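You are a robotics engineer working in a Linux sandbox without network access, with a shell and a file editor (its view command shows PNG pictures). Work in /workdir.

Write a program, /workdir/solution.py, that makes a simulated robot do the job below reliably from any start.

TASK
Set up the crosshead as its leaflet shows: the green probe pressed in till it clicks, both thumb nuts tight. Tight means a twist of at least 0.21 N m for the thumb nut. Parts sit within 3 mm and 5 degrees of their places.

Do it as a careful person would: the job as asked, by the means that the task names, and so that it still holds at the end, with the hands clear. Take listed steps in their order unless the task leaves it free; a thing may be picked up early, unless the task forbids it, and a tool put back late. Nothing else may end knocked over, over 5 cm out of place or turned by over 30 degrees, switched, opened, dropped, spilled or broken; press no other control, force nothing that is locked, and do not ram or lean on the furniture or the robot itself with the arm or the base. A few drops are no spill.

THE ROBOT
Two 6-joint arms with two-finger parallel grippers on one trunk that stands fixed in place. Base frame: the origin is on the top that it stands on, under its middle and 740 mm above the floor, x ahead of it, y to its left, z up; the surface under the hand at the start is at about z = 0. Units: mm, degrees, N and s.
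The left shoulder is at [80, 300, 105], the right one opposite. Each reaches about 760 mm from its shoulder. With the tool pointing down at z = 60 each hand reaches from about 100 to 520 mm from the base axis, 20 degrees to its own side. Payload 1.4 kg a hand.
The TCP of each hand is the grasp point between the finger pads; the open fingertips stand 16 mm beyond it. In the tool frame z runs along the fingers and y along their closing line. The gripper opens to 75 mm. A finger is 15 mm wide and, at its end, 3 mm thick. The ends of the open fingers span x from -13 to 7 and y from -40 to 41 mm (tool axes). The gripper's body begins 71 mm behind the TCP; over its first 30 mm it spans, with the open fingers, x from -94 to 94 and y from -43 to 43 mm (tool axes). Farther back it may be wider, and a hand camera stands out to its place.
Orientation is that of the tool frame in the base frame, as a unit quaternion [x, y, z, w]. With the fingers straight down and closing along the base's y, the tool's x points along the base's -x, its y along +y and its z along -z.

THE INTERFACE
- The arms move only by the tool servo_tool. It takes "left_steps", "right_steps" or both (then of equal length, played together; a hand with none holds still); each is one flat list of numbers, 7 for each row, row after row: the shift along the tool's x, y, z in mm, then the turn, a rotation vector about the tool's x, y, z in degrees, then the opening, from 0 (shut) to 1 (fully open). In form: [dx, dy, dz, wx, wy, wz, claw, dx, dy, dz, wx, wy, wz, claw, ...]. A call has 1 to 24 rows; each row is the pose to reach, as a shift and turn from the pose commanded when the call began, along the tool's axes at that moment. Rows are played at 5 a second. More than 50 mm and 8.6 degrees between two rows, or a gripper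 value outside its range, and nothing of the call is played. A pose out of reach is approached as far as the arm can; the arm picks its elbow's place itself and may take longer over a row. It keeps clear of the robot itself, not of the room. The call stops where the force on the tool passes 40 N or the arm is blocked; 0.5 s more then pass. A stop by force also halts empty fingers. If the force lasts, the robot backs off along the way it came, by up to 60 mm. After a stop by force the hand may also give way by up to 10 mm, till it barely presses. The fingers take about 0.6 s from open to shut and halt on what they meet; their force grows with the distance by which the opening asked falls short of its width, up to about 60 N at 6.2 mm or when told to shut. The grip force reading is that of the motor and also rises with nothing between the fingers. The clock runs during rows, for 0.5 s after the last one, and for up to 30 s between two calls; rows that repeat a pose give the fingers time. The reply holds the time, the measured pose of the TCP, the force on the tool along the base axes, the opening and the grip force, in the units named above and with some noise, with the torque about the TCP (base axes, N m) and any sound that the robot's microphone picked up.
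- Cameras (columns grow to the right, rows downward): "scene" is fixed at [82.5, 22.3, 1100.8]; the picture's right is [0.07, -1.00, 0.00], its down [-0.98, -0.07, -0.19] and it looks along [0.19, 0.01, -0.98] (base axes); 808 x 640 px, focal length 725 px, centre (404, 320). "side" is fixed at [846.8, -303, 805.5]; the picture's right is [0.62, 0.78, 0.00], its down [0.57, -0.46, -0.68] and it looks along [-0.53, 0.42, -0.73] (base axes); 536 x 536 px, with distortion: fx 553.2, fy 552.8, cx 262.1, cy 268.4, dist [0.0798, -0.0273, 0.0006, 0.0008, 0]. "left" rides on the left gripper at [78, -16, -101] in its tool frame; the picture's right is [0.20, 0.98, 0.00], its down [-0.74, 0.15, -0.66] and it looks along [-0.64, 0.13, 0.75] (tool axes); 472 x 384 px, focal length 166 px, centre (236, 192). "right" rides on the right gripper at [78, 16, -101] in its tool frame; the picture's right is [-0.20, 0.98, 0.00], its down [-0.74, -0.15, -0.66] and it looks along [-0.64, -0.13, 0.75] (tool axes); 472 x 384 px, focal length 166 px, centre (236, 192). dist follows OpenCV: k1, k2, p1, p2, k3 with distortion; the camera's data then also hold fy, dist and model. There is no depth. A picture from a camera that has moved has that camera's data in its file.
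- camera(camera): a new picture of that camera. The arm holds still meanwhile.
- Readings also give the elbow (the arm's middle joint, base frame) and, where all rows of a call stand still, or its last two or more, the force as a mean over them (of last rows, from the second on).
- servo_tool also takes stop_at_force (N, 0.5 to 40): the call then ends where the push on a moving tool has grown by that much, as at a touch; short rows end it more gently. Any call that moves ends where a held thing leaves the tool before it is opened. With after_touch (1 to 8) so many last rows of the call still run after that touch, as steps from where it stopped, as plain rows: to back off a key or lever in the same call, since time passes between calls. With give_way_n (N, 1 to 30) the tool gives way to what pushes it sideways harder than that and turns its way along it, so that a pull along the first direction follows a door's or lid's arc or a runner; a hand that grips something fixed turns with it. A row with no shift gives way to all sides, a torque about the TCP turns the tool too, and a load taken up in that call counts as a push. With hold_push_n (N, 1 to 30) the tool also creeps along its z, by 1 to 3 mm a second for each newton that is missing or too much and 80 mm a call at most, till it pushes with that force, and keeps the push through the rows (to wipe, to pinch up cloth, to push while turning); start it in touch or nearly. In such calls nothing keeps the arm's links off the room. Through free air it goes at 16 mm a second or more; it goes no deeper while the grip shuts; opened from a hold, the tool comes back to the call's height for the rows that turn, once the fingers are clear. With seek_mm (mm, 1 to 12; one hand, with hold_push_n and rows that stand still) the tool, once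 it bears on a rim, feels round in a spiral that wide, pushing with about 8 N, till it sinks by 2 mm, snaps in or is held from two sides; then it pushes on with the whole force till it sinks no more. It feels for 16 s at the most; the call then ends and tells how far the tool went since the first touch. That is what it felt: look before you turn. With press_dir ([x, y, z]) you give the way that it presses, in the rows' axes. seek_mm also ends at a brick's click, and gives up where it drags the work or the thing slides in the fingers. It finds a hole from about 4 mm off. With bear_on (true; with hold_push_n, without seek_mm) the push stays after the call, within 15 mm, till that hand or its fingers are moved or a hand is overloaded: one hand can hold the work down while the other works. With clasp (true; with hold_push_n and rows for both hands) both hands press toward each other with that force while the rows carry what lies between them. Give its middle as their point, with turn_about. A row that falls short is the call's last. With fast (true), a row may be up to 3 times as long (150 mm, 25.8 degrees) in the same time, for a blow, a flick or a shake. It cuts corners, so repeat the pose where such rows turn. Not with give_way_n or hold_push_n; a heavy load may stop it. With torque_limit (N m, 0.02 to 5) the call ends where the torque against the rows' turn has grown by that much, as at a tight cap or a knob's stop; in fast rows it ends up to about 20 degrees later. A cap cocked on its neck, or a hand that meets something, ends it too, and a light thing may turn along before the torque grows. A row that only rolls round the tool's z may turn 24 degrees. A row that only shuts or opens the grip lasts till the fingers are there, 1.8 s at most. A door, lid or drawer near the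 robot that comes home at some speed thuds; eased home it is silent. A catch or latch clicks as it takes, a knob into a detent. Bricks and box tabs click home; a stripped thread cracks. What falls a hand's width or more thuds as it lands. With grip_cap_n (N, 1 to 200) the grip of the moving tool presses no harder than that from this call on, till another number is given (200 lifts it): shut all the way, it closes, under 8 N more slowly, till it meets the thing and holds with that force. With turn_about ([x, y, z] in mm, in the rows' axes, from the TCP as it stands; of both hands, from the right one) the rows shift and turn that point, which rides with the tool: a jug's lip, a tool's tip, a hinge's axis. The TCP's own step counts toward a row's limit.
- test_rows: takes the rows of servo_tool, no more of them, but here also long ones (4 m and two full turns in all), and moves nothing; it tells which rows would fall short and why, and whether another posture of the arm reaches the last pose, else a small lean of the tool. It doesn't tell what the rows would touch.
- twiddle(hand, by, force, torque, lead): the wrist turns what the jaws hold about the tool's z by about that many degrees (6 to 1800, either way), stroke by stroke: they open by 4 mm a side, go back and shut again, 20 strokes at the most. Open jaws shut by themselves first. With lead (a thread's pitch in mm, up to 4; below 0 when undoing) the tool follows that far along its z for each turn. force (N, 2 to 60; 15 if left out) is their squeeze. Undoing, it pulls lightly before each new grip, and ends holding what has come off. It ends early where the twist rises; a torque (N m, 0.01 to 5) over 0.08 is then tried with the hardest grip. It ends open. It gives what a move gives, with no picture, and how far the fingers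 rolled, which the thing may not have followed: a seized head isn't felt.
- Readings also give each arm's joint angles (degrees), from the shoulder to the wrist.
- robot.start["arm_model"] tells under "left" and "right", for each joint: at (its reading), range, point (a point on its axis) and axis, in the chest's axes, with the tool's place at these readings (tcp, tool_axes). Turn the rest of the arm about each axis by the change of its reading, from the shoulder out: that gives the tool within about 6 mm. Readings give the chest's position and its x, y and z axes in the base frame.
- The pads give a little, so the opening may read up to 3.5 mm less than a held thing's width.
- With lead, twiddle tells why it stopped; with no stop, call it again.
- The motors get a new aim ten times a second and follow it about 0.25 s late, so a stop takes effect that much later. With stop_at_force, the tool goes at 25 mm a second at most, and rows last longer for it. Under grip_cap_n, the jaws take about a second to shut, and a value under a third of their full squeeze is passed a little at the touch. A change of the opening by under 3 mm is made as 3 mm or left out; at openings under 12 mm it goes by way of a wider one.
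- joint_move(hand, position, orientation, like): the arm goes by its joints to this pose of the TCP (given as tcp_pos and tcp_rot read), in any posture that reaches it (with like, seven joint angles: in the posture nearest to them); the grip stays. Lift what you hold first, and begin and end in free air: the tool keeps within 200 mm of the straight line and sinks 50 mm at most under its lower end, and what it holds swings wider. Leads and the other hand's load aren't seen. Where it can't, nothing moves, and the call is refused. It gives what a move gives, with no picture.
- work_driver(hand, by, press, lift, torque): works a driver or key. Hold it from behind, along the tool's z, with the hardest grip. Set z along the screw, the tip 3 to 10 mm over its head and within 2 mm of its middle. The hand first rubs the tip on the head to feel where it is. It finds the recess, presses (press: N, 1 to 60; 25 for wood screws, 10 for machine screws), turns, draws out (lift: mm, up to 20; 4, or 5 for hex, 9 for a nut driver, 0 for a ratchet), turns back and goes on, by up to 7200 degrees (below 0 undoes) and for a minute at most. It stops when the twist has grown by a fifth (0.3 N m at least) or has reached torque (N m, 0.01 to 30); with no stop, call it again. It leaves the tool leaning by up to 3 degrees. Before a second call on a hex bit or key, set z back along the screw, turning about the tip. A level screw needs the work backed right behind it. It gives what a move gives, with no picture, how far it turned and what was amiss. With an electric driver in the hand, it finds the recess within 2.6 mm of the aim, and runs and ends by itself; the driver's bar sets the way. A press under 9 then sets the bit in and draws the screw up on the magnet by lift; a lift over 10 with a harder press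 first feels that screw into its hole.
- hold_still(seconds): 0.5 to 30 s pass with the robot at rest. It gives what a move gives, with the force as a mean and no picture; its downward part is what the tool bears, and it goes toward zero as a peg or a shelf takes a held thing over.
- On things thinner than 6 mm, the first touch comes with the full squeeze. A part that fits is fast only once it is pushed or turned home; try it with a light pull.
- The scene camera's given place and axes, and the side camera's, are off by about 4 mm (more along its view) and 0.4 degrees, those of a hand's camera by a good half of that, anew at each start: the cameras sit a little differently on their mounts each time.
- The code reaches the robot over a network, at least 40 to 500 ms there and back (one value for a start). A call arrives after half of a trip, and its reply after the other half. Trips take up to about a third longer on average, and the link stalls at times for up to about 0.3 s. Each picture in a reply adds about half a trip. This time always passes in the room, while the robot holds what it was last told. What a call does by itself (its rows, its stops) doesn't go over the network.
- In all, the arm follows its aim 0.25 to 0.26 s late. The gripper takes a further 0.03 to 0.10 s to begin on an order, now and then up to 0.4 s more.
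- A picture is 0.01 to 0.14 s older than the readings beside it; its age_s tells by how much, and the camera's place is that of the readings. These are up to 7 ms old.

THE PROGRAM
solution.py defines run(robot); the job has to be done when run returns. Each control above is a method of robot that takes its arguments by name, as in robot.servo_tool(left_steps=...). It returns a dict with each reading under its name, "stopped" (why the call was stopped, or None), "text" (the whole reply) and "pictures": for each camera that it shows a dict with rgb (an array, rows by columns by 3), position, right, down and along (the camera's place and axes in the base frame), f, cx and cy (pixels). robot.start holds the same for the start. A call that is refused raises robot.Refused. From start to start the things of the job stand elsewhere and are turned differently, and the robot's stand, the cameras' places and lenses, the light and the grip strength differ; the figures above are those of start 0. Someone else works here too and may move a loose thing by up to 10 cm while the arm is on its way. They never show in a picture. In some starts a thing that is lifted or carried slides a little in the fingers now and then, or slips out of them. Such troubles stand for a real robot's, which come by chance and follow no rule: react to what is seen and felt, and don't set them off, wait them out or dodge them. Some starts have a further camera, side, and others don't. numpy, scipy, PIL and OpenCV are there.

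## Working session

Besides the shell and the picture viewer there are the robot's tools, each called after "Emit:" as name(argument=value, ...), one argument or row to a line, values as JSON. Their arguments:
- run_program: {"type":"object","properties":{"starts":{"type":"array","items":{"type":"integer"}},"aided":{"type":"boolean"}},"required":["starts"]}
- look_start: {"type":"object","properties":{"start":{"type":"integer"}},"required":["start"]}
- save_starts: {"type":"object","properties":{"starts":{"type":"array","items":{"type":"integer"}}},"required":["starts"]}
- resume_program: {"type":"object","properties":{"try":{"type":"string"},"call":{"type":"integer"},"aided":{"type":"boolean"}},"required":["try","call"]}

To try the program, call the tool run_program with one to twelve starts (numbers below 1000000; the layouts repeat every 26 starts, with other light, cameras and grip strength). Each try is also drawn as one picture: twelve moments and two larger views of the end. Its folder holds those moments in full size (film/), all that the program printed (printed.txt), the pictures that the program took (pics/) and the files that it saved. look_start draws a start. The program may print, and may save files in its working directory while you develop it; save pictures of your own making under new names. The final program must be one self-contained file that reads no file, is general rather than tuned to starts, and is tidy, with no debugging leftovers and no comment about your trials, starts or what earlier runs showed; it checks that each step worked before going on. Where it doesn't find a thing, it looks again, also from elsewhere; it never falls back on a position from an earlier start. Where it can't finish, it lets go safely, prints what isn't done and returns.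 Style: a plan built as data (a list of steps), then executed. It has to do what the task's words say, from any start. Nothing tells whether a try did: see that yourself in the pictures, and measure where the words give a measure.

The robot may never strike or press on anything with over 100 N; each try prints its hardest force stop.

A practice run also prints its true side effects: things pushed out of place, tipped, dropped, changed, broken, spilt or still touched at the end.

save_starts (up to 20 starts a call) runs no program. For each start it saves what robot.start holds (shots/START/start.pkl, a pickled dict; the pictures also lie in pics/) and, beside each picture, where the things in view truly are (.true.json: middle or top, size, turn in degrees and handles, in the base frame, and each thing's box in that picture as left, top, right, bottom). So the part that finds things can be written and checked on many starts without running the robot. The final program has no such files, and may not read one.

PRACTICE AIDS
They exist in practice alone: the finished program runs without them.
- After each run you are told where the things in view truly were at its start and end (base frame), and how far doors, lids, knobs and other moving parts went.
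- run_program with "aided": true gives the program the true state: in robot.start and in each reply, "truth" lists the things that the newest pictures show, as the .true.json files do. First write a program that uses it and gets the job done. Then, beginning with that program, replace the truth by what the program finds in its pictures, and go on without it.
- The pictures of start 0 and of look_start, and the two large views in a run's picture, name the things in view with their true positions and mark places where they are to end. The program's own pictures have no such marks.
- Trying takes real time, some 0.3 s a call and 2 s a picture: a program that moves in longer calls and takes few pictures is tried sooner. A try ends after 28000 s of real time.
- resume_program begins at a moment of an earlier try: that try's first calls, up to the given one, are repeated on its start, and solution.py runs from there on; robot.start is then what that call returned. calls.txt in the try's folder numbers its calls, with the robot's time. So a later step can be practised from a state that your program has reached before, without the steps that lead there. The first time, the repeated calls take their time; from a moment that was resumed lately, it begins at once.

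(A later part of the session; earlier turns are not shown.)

```bash
cd /workdir; sed -n 1,380p src/i_job.py
```

```text
# ---------------------------------------------------------------- the job

PARKED = np.array([0.0, -15, 57, -30, 90, 0])  # upright over the base, out of the other arm's way
FOLDED = [np.array([swing, -35, 88, 81, 90, 0.0]) for swing in (-75, -140, 0)]  # close over the base, hiding little
PART_COUNTS = {"heater": 4, "collar": 2, "nut": 2}
EASY = 14.0         # the cost up to which a hold is taken without a closer search
SURE = 0.6          # the trust from which a part is not looked for any further


class Job:
    """What is known of the table, and the steps that can be done on it."""

    def __init__(self, robot):
        self.robot = robot
        self.arms = []
        self.arms += [Arm(robot, side, self.arms) for side in ("left", "right")]
        self.things = [Thing("post", POST, np.eye(4), True)]
        self.things += [Thing("base", ARM_BASE, flat(*arm.chain.base[:2]), True) for arm in self.arms]
        self.block, self.table, self.first_view = None, None, None
        self.doubts, self.upset = [], set()  # parts that a close look did not find; kinds that may have fallen over
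        self.seated, self.turned, self.drag = {}, {}, {}

    def known(self, *kinds):
        return [t for t in self.things if t.kind in kinds]

    def loose(self, kind):
        """The parts of a kind that are left to fit; one that sticks on the block goes before the others."""
        parts = [t for t in self.known(kind) if not t.fixed]
        return [t for t in parts if t.bottom > 30] or [t for t in parts if t.trust > SURE] or parts

    def sure_of(self, kind):
        return any(t.trust > SURE for t in self.loose(kind))

    def others(self, *things):
        return [t for t in self.things if t not in things]

    def solids(self, *things):
        """What may stand between a hand camera and these things."""
        return [(t.shape, t.T) for t in self.known(*SHAPES, "block", "rack") if t not in things]

    def doubted(self, thing):
        """How often a close look has failed to find such a thing in this place."""
        return sum(t.kind == thing.kind and lying(t.T) == lying(thing.T) and norm(t.place - thing.place) < 25
                   for t in self.doubts)

    # ------------------------------------------------------------ keeping the arms out of the way

    def unfold(self):
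        """Lifts both hands from where they start, swinging aside first if the leaflet is in the way."""
        view, maps = self.overview(self.robot.start["pictures"]["scene"])
        leaflets = [Thing("leaflet", LEAFLET, T) for score, T in spot(view, maps, LEAFLET_LOOK, 1) if score > 0.85]
        for arm in self.arms:
            starts = [np.r_[arm.q[0] + swing, arm.q[1:]] for swing in (0, 7, -7)]
            ways = [[q, np.r_[q[0], -20, q[2:]], np.r_[q[0], FOLDED[0][1:]], FOLDED[0]] for q in starts]
            gaps = [clearance(arm.spheres(np.linspace(*way[:2], 20), OPENING), leaflets).min() for way in ways]
            dbg("unfold", gaps)
            arm.sweep(ways[np.minimum(gaps, 8).argmax()])

    def move(self, arm, goal, opening=None):
        """Brings an arm to a posture. It first rises to where its fingers have room, and only then sets them."""
        things, before = self.others(arm.held), arm.opening
        arm.opening = max(before, opening or 0)
        above = headroom(arm, arm.q, things)
        arm.opening = before
        if norm(above - arm.q) > 0:
            arm.sweep([above])
        arm.opening = min(opening or before, OPENING)
        arm.sweep(route(arm, arm.reachable(goal), things))

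    def travel(self, arm, T, opening=None):
        self.move(arm, arm.posture(T), opening)

    def clear_way(self, worker=None, posture=PARKED):
        """Parks the arms that do not work, the one that reaches out farther first."""
        for arm in sorted(self.arms, key=lambda arm: -norm((arm.pose[:3, 3] - arm.chain.base)[:2]) + arm.pose[2, 3]):
            if arm is not worker and np.abs(arm.q - posture).max() > 4:
                self.move(arm, posture)

    # ------------------------------------------------------------ looking over the table

    def picture(self, camera):
        return self.robot.camera(camera=camera)["pictures"][camera]

    def colours(self, view):
        covered = []
        for arm in self.arms:
            shoulder, elbow, *_ = arm.chain.links(arm.q)
            covered += [*arm.spheres(arm.q, arm.opening), *((*p, 50) for p in np.linspace(shoulder, elbow, 6))]
        return colour_maps(view, covered)

    def overview(self, picture, align=False):
        """The view of a fixed camera and its colour maps; `align` corrects the camera's place by the block."""
        view = View(picture, camera_pose(picture))
        if align:
            T = self.block.T
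            fit = search_shape(view, BLOCK, T, np.array([20, 20, 5, 0, 0, 1]), shifts(T, 30, 2), reaches=(4, 3, 2, 1.5))
            view.T = (T @ inverse(fit.T) if fit.agreement > 0.5 else np.eye(4)) @ view.T
        return view, self.colours(view)

    def overviews(self):
        """Views of the table from the fixed cameras with the arms here and there, and how far each is trusted."""
        for posture in FOLDED:
            self.clear_way(posture=posture)
            view, maps = self.overview(self.picture("scene"))
            if posture is FOLDED[0]:
                self.table, self.first_view = (view, maps["table"].copy()), self.first_view or view
            yield view, maps, 1.0
            if "side" in self.robot.start["pictures"] and self.block and posture is FOLDED[1]:
                yield *self.overview(self.picture("side"), align=True), 0.8

    def close_views(self):
        """Views of the table from the hands' cameras."""
        for arm in self.arms:
            self.clear_way(arm)
            for reach, headings in ((400, range(-80, 81, 32)), (200, range(80, -81, -40))):
                for heading in np.array(headings, float):
                    place = arm.chain.base * (1, 1, 0) + about(2, heading) @ (reach, 0, 160)
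                    q = arm.posture(pose(tool_turn(reach / 20, heading), place))
                    if arm.chain.slack(q) < 2 or norm((place - self.block.place)[:2]) > 420:
                        continue
                    if min(clearance(arm.spheres(q, OPENING), self.things), arm.chain.self_gap(q)) > 25:
                        self.move(arm, q)
                        view = arm.look()
                        yield view, self.colours(view), 0.8

    def find_fixtures(self):
        """Finds the block, the probe's rack and the leaflet."""
        for view, maps, _ in self.overviews():
            for _, T in spot(view, maps, BLOCK_LOOK, 1) if self.block is None else ():
                fits = [fit_shape(view, BLOCK, T @ flat(0, 0, yaw), np.array([5, 5, 0, 0, 0, 4]), reaches=(4, 3, 2, 1.5))
                        for yaw in (0, 90, 180, 270)]
                darkness = [sample(maps["hole"], view.project(carry(f.T, (*PROBE_HOLE, TOP)))[None])[0] for f in fits]
                dbg("block", [f.agreement for f in fits], darkness)
                fit = fits[int(np.argmax([f.agreement + 0.2 * dark for f, dark in zip(fits, darkness)]))]
                if fit.agreement > 0.5:
                    self.block = Thing("block", BLOCK, fit.T, True)
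                    self.things.append(self.block)
            for look, shape in ((RACK_LOOK, RACK), (LEAFLET_LOOK, LEAFLET)):
                for score, T in spot(view, maps, look, 1) if not self.known(look.kind) else ():
                    dbg(look.kind, score, T[:2, 3], bearing(T[:, 0]))
                    self.things += [Thing(look.kind, shape, T, True)] * int(score > 0.55)
            if len(self.known("block", "rack", "leaflet")) == 3:
                break
        if self.block is None:
            raise Trouble("the crosshead's block is not in sight")

    def is_new(self, part):
        """Whether the scene camera's picture has changed where a part is."""
        uv = self.first_view.project(carry(part.T, 0.6 * part.shape.hull + 0.4 * part.shape.middle))
        return np.mean(norm(sample(self.table[0].rgb - self.first_view.rgb, uv), axis=1) > 25) > 0.3

    def candidates(self, view, maps, kinds):
        """What may be loose parts in a view."""
        furniture = [t for t in self.things if t.fixed and t.kind != "rack"]
        for thing in furniture:
            blank(view, maps, thing)
        parts = list(spot_parts(view, maps, [look for look in LOOKS if look.kind in kinds], self.solids()))
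        fallen = [look for look in FALLEN_LOOKS if look.kind in kinds and look.kind in self.upset]
        for part in spot_parts(view, maps, fallen, self.solids()):
            part.trust *= 0.9 if self.is_new(part) else 0.4
            parts.append(part)
        return [part for part in parts if distance(part.place + 5 * UP, furniture) > 0
                and min(norm((part.place - arm.chain.base)[:2]) for arm in self.arms) < 850]

    def gather(self, views, seen, found, kept):
        """Takes in view after view; after each it notes the likeliest parts so far and yields the least trust in them."""
        missing = {kind: PART_COUNTS.get(kind, 1) - sum(t.kind == kind for t in kept) for kind in SHAPES}
        for view, maps, trust in views:
            self.things, chosen = kept, []
            seen.append((view, maps))
            for part in self.candidates(view, maps, [kind for kind in SHAPES if missing[kind]]):
                part.trust = part.trust * trust - 0.42 * self.doubted(part)
                found.append(part)
            for part in sorted(found, key=lambda t: -t.trust):
                wanted = part.trust > 0.25 and sum(t.kind == part.kind for t in chosen) < missing[part.kind]
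                if wanted and not any(overlap(t, part) for t in chosen):
                    chosen += [part] * all(not shows_bare(*other, part, self.solids()) for other in seen)
            self.things = kept + chosen
            dbg("found", len(chosen), "of", sum(missing.values()), *[(t.kind, round(float(t.trust), 2), t.place[:2].round().tolist()) for t in chosen])
            yield min([t.trust for t in chosen], default=1) * (len(chosen) == sum(missing.values()))

    def find_parts(self, needed=None):
        """Looks for the loose parts anew, from one place after another while some are missing or doubtful.

        The hands go searching only for the kind that is needed now.
        """
        notes = [], [], [t for t in self.things if t.fixed or t.bottom > 30]
        any(trust > SURE for trust in self.gather(self.overviews(), *notes))
        if needed and not self.sure_of(needed):
            any(self.sure_of(needed) for _ in self.gather(self.close_views(), *notes))
        for part in self.loose(needed) if needed in self.upset and TUMBLES[needed] else ():
            if part.bottom < 15 and (needed in OVERTURNED or lying(part.T) or self.is_new(part)):
                self.examine(part)

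    # ------------------------------------------------------------ looking closely

    def locate(self, arm, view, thing, span):
        """Fits a thing's edges to a hand camera's view, searching `span` mm round its known place."""
        hiders = self.solids(thing, arm.held)
        hiders += [(arm.held.shape, arm.pose @ arm.grip)] if arm.held else []
        step = max(norm(view.T[:3, 3] - carry(thing.T, thing.shape.middle)) / view.focal[0], span / 24)
        yaws = (0,) if span <= 10 or is_round(thing) else range(-12, 13, 4) if lying(thing.T) else (-4, 0, 4)
        if thing is self.block:
            spread, plane = np.array([span] * 3 + [span / 6] * 2 + [4]), view.T
        else:
            spread, plane = np.array([span, span, min(span, 8), 1, 1, 4]), view.T if span < 20 else np.eye(4)
        fit = search_shape(view, thing.shape, thing.T, spread, shifts(thing.T, span, step, yaws, plane), others=hiders,
                           pivot=level(thing.T), reaches=(4, 3, 2, 1.5, 1.5) if span > 30 else (3, 2, 1.5, 1.5))
        dbg_fit("locate " + thing.kind, view, thing.shape, fit, hiders)
        return fit

    def viewpoints(self, arm, point, distances):
        """Safe postures from which the hand camera sees a point."""
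        R = tool_turn(np.array([5.0, 20, 35, 50])[:, None], np.arange(0, 360, 20.0)).reshape(-1, 1, 3, 3)
        aims = lattice((15, 70), (-35, 35), distances)
        q = arm.posture(pose(R, point - (R @ aims[..., None])[..., 0])).reshape(-1, 6)
        q = q[(arm.chain.slack(q) > 6) & (arm.chain.self_gap(q) > 25)]
        return q[clearance(arm.spheres(q, OPENING) + (0, 0, 0, arm.doubt), self.things) > 32]

    def calibrate(self, side):
        """Learns how an arm truly moves from views of the block."""
        arm, top = next(arm for arm in self.arms if arm.side == side), carry(self.block.T, TOP * UP)
        self.clear_way(arm)
        visited, mounted = [arm.posture(T) for T in arm.failures], False
        for _ in range(9):
            options = self.viewpoints(arm, top, (130, 180))
            if len(options) < 12:
                options = self.viewpoints(arm, top, (130, 180, 230, 280, 330))
            if not len(options) or len(arm.sightings) >= 6:
                break
            apart = norm((options[:, None] - (visited or [np.median(options, 0)])) * (2, 1.5, 1, 1, 1, 0.5), axis=-1).min(1)
            visited.append(options[apart.argmax() if visited else apart.argmin()])
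            self.move(arm, visited[-1])
            view = arm.look()
            mounted = mounted or arm.find_mount(view)
            for span in (15, 40) if arm.sightings else (40, 70, 110):
                fit = self.locate(arm, view, self.block, span)
                if fit.agreement > 0.55:
                    arm.calibrate(view, self.block, fit)
                    dbg("calibrated", arm.side, mounted, arm.offsets, 100 * (arm.gains - 1), untwist(arm.stand), arm.mount[:3, 3])
                    break
        if len(arm.sightings) < 3:
            raise Trouble(f"the {side} hand's camera does not find the block")

    def see_block(self, arm, learn=True):
        """A view from the hand, and where the block stands for this arm in this posture."""
        view = arm.look()
        fit = self.locate(arm, view, self.block, 6)
        if fit.agreement > 0.5 and learn:
            arm.calibrate(view, self.block, fit)
            fit = self.locate(arm, view, self.block, 3)
        return view, fit.T if fit.agreement > 0.5 else self.block.T

    def sight(self, arm, thing, landmark, span):
        """Looks at a loose part and notes where it stands; returns whether its place is in view at all."""
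        view = arm.look()
        fit = self.locate(arm, view, thing, span)
        if not fit.count:
            return False
        if fit.agreement < 0.6:
            fit = max(fit, self.locate(arm, view, thing, 1.4 * span + 6), key=lambda f: f.agreement)
        if fit.agreement < (0.44 if on_its_side(thing.T) else 0.52):
            if view.inside(view.project(carry(thing.T, thing.shape.hull))).mean() < 0.7:
                return False
            self.things.remove(thing)
            self.doubts.append(thing)
            raise Trouble(f"the {thing.kind} is not where it was seen")
        seen, agreement = inverse(view.T) @ fit.T, fit.agreement
        arm.calibrate(view, landmark, fit)
        spread = np.array([10, 10, 0.3, 0, 0, 0 if is_round(thing) else 6])
        fit = fit_shape(view, thing.shape, thing.T, spread, level(thing.T), view.T @ seen, self.solids(thing))
        dbg("sighted", thing.kind, (view.T @ seen)[:3, 3], fit.T[:3, 3], fit.agreement)
        if fit.agreement < 0.45 * agreement:
            arm.sightings.pop()
            raise Trouble(f"the {thing.kind} does not show as it should")
        thing.T, thing.trust = raised(fit.T, thing.place[2] - fit.T[2, 3]), 1.0
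        return True

    def examine(self, part):
        """Sees from close by, and from two sides, in which way a part rests that may have fallen over."""
        options = [(arm, self.viewpoints(arm, part.centre, (130, 170))) for arm in self.arms]
        arm, postures = max(options, key=lambda option: len(option[1]))
        postures, seen = postures[np.all(self.in_sight(arm, postures, part), 0)], []
        for _ in range(2):
            if len(postures):
                q = postures[norm(postures - np.median(postures, 0), axis=1).argmin()]
                postures = postures[norm(postures - q, axis=1) > 50]
                self.clear_way(arm)
                self.move(arm, q, OPENING)
                view = arm.look()
                seen.append([rest_seen(view, part, tilt, self.solids(part)) for tilt in (0, *TUMBLES[part.kind])])
                dbg("examined", part.kind, *[(round(t.trust, 2), t.place.round().tolist(), round(bearing(t.T[:, 2]))) for t in seen[-1]])
        likeliest = max(zip(*seen), key=lambda rests: sum(t.trust ** 3 for t in rests), default=())
        best = max(likeliest, key=lambda t: t.trust, default=None)
        if best and best.trust > 0.43:
            part.T, part.shape, part.trust = best.T, best.shape, 1.0

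    def in_sight(self, arm, q, thing):
        """Whether the hand's camera has a free view of a thing, for many postures."""
        foot = thing.centre + thing.bottom * UP
        cameras, top = arm.forward(q) @ arm.mount, foot + 10 * UP
        x, y, z = (inverse(cameras) @ np.r_[foot, 1]).T[:3]
        rays = top + np.linspace(0.05, 1, 30)[:, None] * (cameras[:, None, :3, 3] - top)
        free = clearance(np.concatenate([rays, 0 * rays[..., :1]], -1), self.known("leaflet", "block", "rack")) > 3
        return (y > -0.9 * z) & (np.abs(x) < z) & (free | (thing.bottom > 15)), y < -0.25 * z

    def close_in(self, arm, thing, aim, opening, rise):
        """Brings the hand over a part, looking from a little way off and from there; aim() is its pose at the part."""
        self.clear_way(arm)
        landmark, span = Thing(thing.kind, thing.shape, level(thing.T)), 45 if self.doubted(thing) else 26
        offsets = [radius * side + up * UP for up in (95, 75, 55) for radius in (70, 40) for side in spokes(8)]
        postures = arm.posture(pose(p=np.array(offsets)) @ aim())
        postures = postures[(arm.chain.slack(postures) > 3) & (arm.chain.self_gap(postures) > 25)]
        free, off_fingers = self.in_sight(arm, postures, thing)
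        sighted = False
        for q in postures[free & off_fingers & (clearance(arm.spheres(postures, OPENING), self.things) > 22)][:3]:
            self.move(arm, q, OPENING)
            if sighted := self.sight(arm, thing, landmark, span):
                break
        self.travel(arm, raised(aim(), rise), opening)
        if sighted and self.in_sight(arm, arm.q[None], thing)[0].all():
            self.sight(arm, thing, landmark, 7)
        elif not sighted and not self.sight(arm, thing, landmark, span):
            raise Trouble(f"the {thing.kind} is hidden from the hand's camera")

    def check_grip(self, arm, view, floor=None):
        """Sees how the part lies in the fingers; `floor` is the height that its foot rests on, if it does."""
        T, shape, ray = arm.pose @ arm.grip, arm.held.shape, unit(arm.foot - view.T[:3, 3])
        view.hiders, others = [(Jaws(GRIPS[arm.held.kind][0] + 3), arm.pose)], self.solids(arm.held)
        pivot, spread = pose(T[:3, :3], carry(arm.pose, (TIP - 3) * UP)), np.array([2.5, 0.7, 1, 0.5, 0.7, 0.5])
        if floor is not None and ray[2] < -0.3:
            pivot = T = shifted(T, ray * np.clip((floor - arm.foot[2]) / ray[2], -6, 6))
            spread = np.array([3, 0.7, 0.1, 0.5, 1, 0.5])
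        fit = search_shape(view, shape, T, spread, shifts(T, 3.2, 0.8), pivot=pivot, others=others)
        dbg_fit("grip " + arm.held.kind, view, shape, fit, others)
        if fit.agreement < 0.6 and floor is None:
            slides = np.array([pivot @ twist((x, 0, z, 0, turn, 0)) @ inverse(pivot) @ T
                               for x, z, turn in lattice(range(-8, 9), range(-9, 10), range(-24, 25, 4))])
            slid = search_shape(view, shape, T, np.array([4, 1, 4, 1, 10, 1]), slides, tries=5, pivot=pivot, others=others)
            dbg_fit("slid " + arm.held.kind, view, shape, slid, others)
            fit = slid if slid.agreement > max(fit.agreement + 0.22, 0.65) else fit
        arm.grip = inverse(arm.pose) @ (fit.T if fit.agreement > 0.45 else T)

    def inspect(self, arm, seat, expected):
        """How well the part shows over its seat, and how high."""
        view, block = self.see_block(arm, learn=False)
        shape, frame, hiders = SHAPES[seat.kind], seat.frame(block), self.solids(self.seated[seat])
        fits = [fit_shape(view, shape, raised(frame, height), np.array([0.4, 0.4, 1.5, 0.3, 0.3, 0.5]), others=hiders)
                for height in np.arange(expected % 3, seat.entry + 3, 3.0)]
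        heights = np.array([fit.T[2, 3] - frame[2, 3] for fit in fits])
        scores = [fit.agreement for fit in fits] - 0.12 * (np.abs(heights - expected) > 3)
        best = scores.argmax()
        dbg_fit("inspect " + seat.kind, view, shape, fits[best], hiders)
        dbg("verified", seat.kind, fits[best].agreement, fits[best].count, heights[best] - expected, [f.agreement for f in fits])
        return scores[best] if seat.kind == "collar" else fits[best].agreement, heights[best]

    def confirm(self, arm, seat, expected):
        """How high over its seat the part stands, seen from elsewhere if need be. A part that is gone is loose again."""
        (agreement, height), visited = self.inspect(arm, seat, expected), [arm.q]
        while agreement < 0.5 and len(visited) < 4:
            options = self.viewpoints(arm, seat.frame(self.block.T)[:3, 3] + 15 * UP, (110, 150))
            options = options[norm(options[:, None] - visited, axis=-1).min(1) > 40]
            if not len(options):
                break
            steepness = -(arm.forward(options) @ arm.mount)[:, 2, 2]
            visited.append(options[np.argmin(norm(options - arm.q, axis=1) - 150 * steepness)])
            self.move(arm, visited[-1], OPENING)
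            agreement, height = max((agreement, height), self.inspect(arm, seat, expected))
        if agreement < (0.45 if seat.kind == "collar" else 0.38):
            self.things.remove(self.seated.pop(seat))
            raise Trouble(f"the {seat.kind} is not in its seat")
        return height if agreement >= 0.5 else expected

    # ------------------------------------------------------------ choosing holds

    def best_hold(self, things, seat, fine):
        """The best way to take one of some like parts and, if a seat is given, to bring it there."""
        kind, step, options = things[0].kind, 5.0 if fine else 10.0, []
        width, (holds, awkward) = GRIPS[kind][0], grips(things, fine, bool(seat))
        banks = BANKS if fine and not seat and kind != "probe" else (0,)
```

```bash
cd /workdir; sed -n 380,701p src/i_job.py; cat src/z_plan.py
```

```text
        banks = BANKS if fine and not seat and kind != "probe" else (0,)
        for arm in self.arms:
            puts = [Site(arm, stances(Thing(kind, SHAPES[kind], raised(seat.frame(self.block.T), seat.rest)), step), holds,
                         width + 8, seat.rise - seat.rest, self.others(*things * (len(things) == 1)))] if seat else []
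            for thing in things:
                take = Site(arm, stances(thing, step, banks), holds, width + 16, lift_height(thing), self.others(thing))
                options.append((arm, thing, [take, *puts]))
        for _ in range(60):
            totals = np.array([awkward + sum(site.costs.min(1) for site in sites) for _, _, sites in options])
            best, grip = np.unravel_index(totals.argmin(), totals.shape)
            if np.isinf(totals[best, grip]):
                break
            arm, thing, sites = options[best]
            stands = [site.stance(grip) for site in sites]
            if all(stand is not None for stand in stands):
                return Hold(totals[best, grip], arm, thing, holds[grip], *stands)
        return None

    def choose(self, things, seat=None):
        hold = self.best_hold(things, seat, fine=False)
        return hold if hold and hold.cost < EASY else self.best_hold(things, seat, fine=True)

    def free_places(self, thing):
        """Bare places on the table; the roomy ones near the block come first."""
        places = lattice(range(130, 560, 30), range(-540, 541, 30), [0])
        view, bare = self.table
        ring = places[:, None] + circles(0, 0, thing.shape.radius, thing.shape.radius + 20)
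        places = places[sample(bare, view.project(ring)).min(1) > 0.6]
        room = distance(places + 5 * UP, self.others(thing)) - thing.shape.radius
        order = np.argsort(norm(places - self.block.place, axis=1) - 3 * np.minimum(room, 80))
        return places[order[room[order] > 25]]

    # ------------------------------------------------------------ taking and placing

    def take(self, hold):
        arm, thing = hold.arm, hold.thing
        width, rise = GRIPS[thing.kind][0], lift_height(thing)
        dbg("hold", thing.kind, arm.side, hold.cost, "tilt", round(np.degrees(np.arctan2(hold.grip[0, 2], -hold.grip[2, 2]))), carry(hold.grip, TIP * UP), *[round(bearing(s[:, 1]) - 90) for s in (hold.take, hold.put) if s is not None], "bank", hold.take[2, 1])
        stance = inverse(thing.T) @ hold.take
        self.close_in(arm, thing, lambda: holding(thing.T @ stance, hold.grip), width + 16, rise)
        T = holding(thing.T @ stance, hold.grip)
        arm.settle(raised(T, rise - 6), tolerance=1.5)
        arm.line(raised(T, 4), 6)
        arm.settle(T, tolerance=1)
        dbg("at grasp", untwist(inverse(T) @ arm.pose), arm.force)
        arm.set_opening(0, grip_cap_n=200)
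        dbg("shut", arm.width, arm.reply[arm.side + "_finger_force"], untwist(inverse(T) @ arm.pose), arm.force)
        if not width - 4.5 < arm.width < width + 1.5:
            raise Trouble(f"the fingers missed the {thing.kind}")
        grip = inverse(arm.pose) @ thing.T @ stance
        arm.held, arm.grip = thing, shifted(grip, (0, -carry(grip, GRIPS[thing.kind][1] * UP)[1], 0))
        arm.line(raised(arm.pose, rise), 8)
        self.check_grip(arm, arm.look())

    def let_go(self, arm, kind, rise):
        arm.held = None
        arm.set_opening(GRIPS[kind][0] + 8)
        arm.withdraw(rise)

    def set_down(self, arm, seat=None):
        """Stands the held part on a free place, if a seat is given on one from where it goes there with ease."""
        thing, rise = arm.held, lift_height(arm.held)
        places = thing.place[None] if thing.kind == "probe" and not lying(thing.T) else self.free_places(thing)
        places = places[norm(places - arm.chain.base, axis=1) < 690][:60]
        banked = lattice(BANKS[:3], BANKS, [0])
        choices = [([STANDING], 0 * banked[:1]), ([STANDING], banked)]
        if thing.kind == "heater" or lying(thing.T):
            sides = [resting(thing.kind, TUMBLES[thing.kind][0]) @ flat(0, 0, yaw) for yaw in (0, 180)]
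            choices[thing.kind != "probe":] = (sides, 0 * banked[:1]), (sides, banked)
        if upside_down(thing.T):
            choices.append(([resting(thing.kind, 180)], banked))
        for rests, leans in choices:
            rests = (pose(about(2, np.arange(0, 360, 20.0)))[:, None] @ rests).reshape(-1, 1, 4, 4)
            ways = rests @ pose(Rotation.from_rotvec(leans, degrees=True).as_matrix())
            stands = pose(p=places[:, None, None]) @ ways
            costs = rate(arm, stands @ inverse(arm.grip), GRIPS[thing.kind][0] + 8, rise, self.others(thing))
            costs += norm(leans, axis=1) / 2
            if np.isfinite(costs.min()):
                break
        options, rated = stands[costs < costs.min() + 4], []
        for T in (T for T in options[::len(options) // 30 + 1] if arm.reaches(T @ inverse(arm.grip))):
            thing.T = at_rest(T)
            onward = seat and self.best_hold([thing], seat, fine=False)
            rated.append((onward.cost if onward else 99 * bool(seat), len(rated), T))
            if rated[-1][0] < 9:
                break
        if not rated:
            raise Trouble(f"no place to set the {thing.kind} down")
        T = min(rated)[2]
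        dbg("set down", T[:3, 3], bearing(T[:, 0]), [r[0] for r in rated])
        self.travel(arm, raised(T, rise) @ inverse(arm.grip))
        self.check_grip(arm, arm.look())
        arm.settle(raised(T, rise - 8) @ inverse(arm.grip), arm.grip[:3, 3])
        arm.line(raised(T, 4) @ inverse(arm.grip), 6)
        arm.line(raised(T, -3) @ inverse(arm.grip), 2, free=False)
        arm.bear(carry(arm.pose, TIP * UP) * (1, 1, 0), 1.5)
        thing.T, thing.shape = at_rest(shifted(T, (arm.foot - T[:3, 3]) * (1, 1, 0))), shape_of(thing.kind, T)
        self.let_go(arm, thing.kind, rise)

    def way_out(self, thing):
        """The direction from a part that no hand can take to the nearest place where one could."""
        T, found = thing.T, []
        for reach, way in itertools.product((25, 50, 80), spokes(12)):
            if not found or found[0][0] == reach:
                thing.T = shifted(T, reach * way)
                hold = distance(thing.place + 7 * UP, self.others(thing)) > 15 and self.best_hold([thing], None, fine=True)
                found += [(reach, hold.cost, bearing(way))] if hold else []
        thing.T = T
        return min(found)[2] if found else bearing(min((arm.chain.base - thing.place for arm in self.arms), key=norm))

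    def rake(self, thing):
        """Draws a part toward a better place, with the shut fingertips behind it."""
        heading, options = self.way_out(thing), []
        for depth in (5, 2.5, 1):
            for arm, slant in itertools.product(self.arms, (0, 25, -25, 50, -50)):
                cost, way = rake_stroke(arm, thing, about(2, heading + slant)[:, 0], depth, self.others(thing))
                options.append((cost / np.cos(np.radians(slant)) ** 2, way, arm))
            cost, way, arm = min(options, key=lambda o: o[0])
            if cost < 70:
                break
        if np.isinf(cost):
            for arm in self.arms:
                arm.failures.clear()
            self.doubts.append(thing)
            raise Trouble(f"the {thing.kind} is out of reach")
        dbg("rake", arm.side, cost, heading, bearing(way[2, :3, 3] - way[0, :3, 3]), way[0, :3, 2], way[0, :3, 1])
        way, rise = inverse(thing.T) @ way, max(thing.top, 14)
        self.close_in(arm, thing, lambda: thing.T @ way[0], 20, rise)
        arm.set_opening(0, grip_cap_n=10)
        arm.settle(raised(thing.T @ way[0], rise - 4), tolerance=1)
        for T in thing.T @ way:
            arm.line(raised(T, -6), 2, rest=1, free=False)
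            dbg("dragged", arm.pose[:3, 3] - T[:3, 3])
        arm.withdraw(rise + 10)
        self.find_parts(thing.kind)

    def reach_for(self, seat):
        """The hold by which a part goes to its seat. A part that has none is first brought to a better place."""
        for moves in range(9):
            things = self.loose(seat.kind)
            if not things:
                self.doubts = []
                raise Trouble(f"no {seat.kind} is in sight")
            direct = self.choose(things, seat)
            if direct and (direct.cost < 1.5 * EASY or seat.kind == "probe" or moves > 3):
                return direct
            relay = self.choose(things)
            if direct and (not relay or direct.cost < relay.cost + 12):
                return direct
            if relay:
                self.take(relay)
                self.set_down(relay.arm, seat)
            else:
                self.rake(things[0])
        raise Trouble(f"no way to bring the {seat.kind} to its seat")

    def stays_behind(self, arm):
        """Draws a part back from its seat; returns whether it has left the fingers there instead."""
        if arm.held:
            with contextlib.suppress(Trouble):
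                arm.withdraw(20)
        return not arm.held

    def fit(self, seat):
        """Takes a part, sets it in its seat and sees that it sits there."""
        hold = self.reach_for(seat)
        arm, thing = hold.arm, hold.thing
        self.take(hold)
        try:
            Insertion(self, seat, hold).run()
        except Trouble:
            if norm(arm.foot - seat.frame(self.block.T)[:3, 3]) > seat.rise + 15 or not self.stays_behind(arm):
                raise
        thing.T, self.seated[seat] = raised(seat.frame(self.block.T), seat.rest), thing
        self.let_go(arm, seat.kind, seat.rise - seat.rest + 5)
        self.check(seat)
        self.turned[seat] = 0

    def check(self, seat):
        """Sees with the nearer hand's camera that a part sits in its seat; one that does not is loose again."""
        thing, frame = self.seated[seat], seat.frame(self.block.T)
        arm = min(self.arms, key=lambda arm: norm((arm.pose - frame)[:3, 3]))
        height = self.confirm(arm, seat, seat.rest)
        thing.fixed = height < seat.rest + 3.5
        if not thing.fixed:
            self.seated.pop(seat).T = raised(frame, height)
            raise Trouble(f"the {seat.kind} stands too high")

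    def pushing(self, seat):
        """The arm, and its tool's pose in the seat's frame, that push a part's top straight down with shut fingertips."""
        frame, options = seat.frame(self.block.T), []
        top = carry(frame, SHAPES[seat.kind].height * UP)
        for arm in self.arms:
            R = tool_turn(np.arange(-5, 36, 5.0)[:, None], bearing(top - arm.chain.base))
            R = (R @ about(2, np.arange(-115, 116, 5.0))).reshape(-1, 3, 3)
            lowest_point = TIP * UP - (5, 2.5, 0) * np.tanh(R[:, 2] / 0.2)
            tools = pose(R, top - np.einsum("nij,nj->ni", R, lowest_point))
            costs = rate(arm, tools, 0, 30, self.others(self.seated[seat])) + 12 * norm(R[:, :2, 2], axis=1)
            costs += np.maximum(12 - arm.chain.slack(arm.posture(tools)), 0)
            costs += np.nan_to_num(np.maximum(10 - arm.chain.self_gap(arm.posture(raised(tools, -60))), 0) / 2, nan=20)
            options.append((costs.min(), arm, inverse(frame) @ tools[costs.argmin()]))
        cost, arm, tool = min(options, key=lambda o: o[0])
        if np.isinf(cost):
            raise Trouble(f"no hand gets at the {seat.kind}'s top")
        dbg("pushing", arm.side, cost, arm.posture(frame @ tool), (frame @ tool)[:3, 2])
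        return arm, tool

    def press(self, seat):
        """Presses a part home, harder and harder till it clicks."""
        if not any(arm.sounds & CLICKS for arm in self.arms):
            arm, tool = self.pushing(seat)
            self.clear_way(arm)
            self.travel(arm, raised(seat.frame(self.block.T) @ tool, seat.rest + 20), 30)
            frame = raised(seat.frame(self.see_block(arm)[1]), seat.rest)
            arm.set_opening(0, grip_cap_n=30)
            arm.settle(raised(frame @ tool, 4))
            arm.line(raised(frame @ tool, -3), 2, free=False)
            top = carry(frame, SHAPES[seat.kind].height * UP)
            for force in (*range(6, 32, 4), *range(33, 52, 3)):
                if arm.sounds & CLICKS or arm.bear(top, force):
                    break
                dbg("pressed", force, carry(arm.pose, TIP * UP) - top, arm.load(top), arm.force)
            if not arm.guessing:
                arm.bear(top, 1)
            arm.withdraw(35)
            arm.set_opening(30)
            if not arm.sounds & CLICKS and self.confirm(arm, seat, 0) > 2:
                raise Trouble(f"the {seat.kind} does not click")
        self.seated[seat].T = seat.frame(self.block.T)

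    # ------------------------------------------------------------ turning the nuts

    def strokes(self, seat):
        """The arm, the tilt and the headings, clockwise, of the longest stroke that turns a nut."""
        place, tilts, found = seat.frame(self.block.T)[:3, 3] - NUT_GRIP * UP, np.arange(-10, 46, 5.0), []
        for arm in self.arms:
            headings = bearing(place - arm.chain.base) + np.arange(110, -111, -5.0)
            costs = rate(arm, grasp("nut", place, tilts[:, None], headings), 46, 4, self.others(self.seated[seat]))
            for tilt, row in zip(tilts, costs):
                for able, run in itertools.groupby(zip(row < 12, headings), key=lambda pair: pair[0]):
                    run = [heading for _, heading in run]
                    found += [(min(5 * len(run), 165) - 2 * abs(tilt), arm, tilt, run)] * int(able and len(run) > 6)
        if not found:
            raise Trouble("no way to turn the nut")
        _, arm, tilt, run = max(found, key=lambda f: f[0])
        spare = max(len(run) - 33, 0) // 2
        return arm, tilt, run[spare], run[-1 - spare]

    def straddle(self, seat):
        """Sets open fingers round a nut."""
        arm, tilt, first, last = self.strokes(seat)
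        dbg("strokes", arm.side, tilt, first, last)
        self.clear_way(arm)
        middle = (first + last) / 2
        above = raised(grasp("nut", seat.frame(self.block.T)[:3, 3], tilt + np.arange(0, 25, 5.0), middle), 23)
        self.travel(arm, above[np.argmax(arm.chain.slack(arm.posture(above)) > 3)], 46)
        place = seat.frame(self.see_block(arm)[1])[:3, 3] - NUT_GRIP * UP
        arm.line(grasp("nut", place, tilt, middle), 6)
        return Wrench(arm, place, tilt, first, last)

    def run_down(self, seat):
        """Screws a nut down till it almost touches, so that the plate stays level."""
        wrench, needed = self.straddle(seat), (seat.rest - 0.5) / PITCH * 360
        while (left := needed - self.turned[seat]) > 10 and wrench.regrip(20):
            self.turned[seat] += max(wrench.turn(left, 14), 10)
            self.drag.setdefault(seat, []).append(wrench.twist)
            dbg("stroke", self.turned[seat], wrench.arm.width, wrench.twist, wrench.arm.reply[wrench.arm.side + "_wrist_torque"][2])
        self.seated[seat].T = seat.frame(self.block.T)
        wrench.leave()
        if (height := self.confirm(wrench.arm, seat, 0)) > 4:
            self.turned[seat] = (seat.rest - height) / PITCH * 360
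            raise Trouble("the nut has not run down")

    def tighten(self, seat):
        """Turns a nut on till it holds the full twist without giving way."""
        wrench, drag = self.straddle(seat), np.clip(np.median(self.drag.get(seat, [0.1])), 0.05, 0.2)
        while self.turned[seat] < 2.5 * seat.rest / PITCH * 360:
            if wrench.tighten(drag):
                return wrench.leave()
            self.turned[seat] += wrench.first - wrench.last
        raise Trouble("the nut does not come tight")

    # ------------------------------------------------------------ running the plan

    def free_hands(self, seat=None):
        """Sets down what a hand still holds, and draws the open hands up from the work."""
        for arm in self.arms:
            if arm.pose[2, 3] > 270 and not arm.held:
                continue
            arm.failures.append(arm.pose)
            if arm.held and arm.width > GRIPS[arm.held.kind][0] - 6:
                arm.withdraw(45)
                self.set_down(arm, seat)
            else:
                arm.held = None
                arm.set_opening(arm.width + 14)
                arm.withdraw(40)

    def perform(self, step):
        """Does a step; after trouble it frees the hands, looks again and tries anew. Returns what stood in the way."""
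        seat, trouble = next((a for a in step.arguments if isinstance(a, Seat)), None), None
        for _ in range(10):
            try:
                if trouble and self.block:
                    self.free_hands(seat)
                    if seat and seat not in self.seated:
                        self.upset.add(seat.kind)
                        self.find_parts(seat.kind)
                if seat and seat not in self.seated and step.action is not Job.fit:
                    self.fit(seat)
                step.action(self, *step.arguments)
                return None
            except (Trouble, self.robot.Refused, ValueError) as error:
                dbg("TROUBLE", error, *[__import__("traceback").format_exc()] * isinstance(error, ValueError))
                trouble = str(error)
        return trouble

    def withdraw(self):
        """Leaves the table with empty hands, as far as that can be done safely."""
        for action in (self.free_hands, self.clear_way):
            with contextlib.suppress(Trouble, self.robot.Refused, ValueError):
                action()
# ---------------------------------------------------------------- the plan


@dataclass(frozen=True)
class Step:
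    title: str
    action: object
    arguments: tuple = ()


def fitting(*seats):
    return [Step(f"fit the {seat.kind}", Job.fit, (seat,)) for seat in seats]


PROBE = Seat("probe", (*PROBE_HOLE, 46), 24, 35, 15)
COLLARS = [Seat("collar", (x, y, 131), 19, 30, drop=4) for x, y in STUDS]
NUTS = [Seat("nut", (x, y, 140), 10, 22, 7) for x, y in STUDS]
PLAN = [
    Step("lift the hands", Job.unfold),
    Step("find the crosshead", Job.find_fixtures),
    Step("find the parts", Job.find_parts),
    *(Step(f"calibrate the {side} arm", Job.calibrate, (side,)) for side in ("right", "left")),
    *fitting(Seat("sleeve", (0, 0, 40), 30, 42),
             Seat("guider", (0, 0, 68.5), 11.5, 24),
             Seat("ring", (0, 0, 80), 8.5, 40),
             Seat("carrier", (0, 0, 90), 6, 32),
             Seat("die", (0, 0, 104), 8, 20),
             *(Seat("heater", (x, y, 32.5), 37.5, 49) for x, y in HEATER_HOLES),
             PROBE),
    Step("press the probe in", Job.press, (PROBE,)),
    *fitting(Seat("plate", (0, 0, 121), 29, 40), *COLLARS),
    *(step for collar, nut in zip(COLLARS, NUTS) for step in (
        Step("check the collar", Job.check, (collar,)), *fitting(nut), Step("run the nut down", Job.run_down, (nut,)))),
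    *(Step("tighten the nut", Job.tighten, (nut,)) for nut in (NUTS[1], NUTS[0], NUTS[1])),
    Step("clear the hands", Job.clear_way),
]


def run(robot):
    job = Job(robot)
    for done, step in enumerate(PLAN):
        if trouble := job.perform(step):
            job.withdraw()
            print(f"Stopped: {trouble}. Not done: {', '.join(left.title for left in PLAN[done:])}.")
            return
    print("The crosshead is set up.")
```

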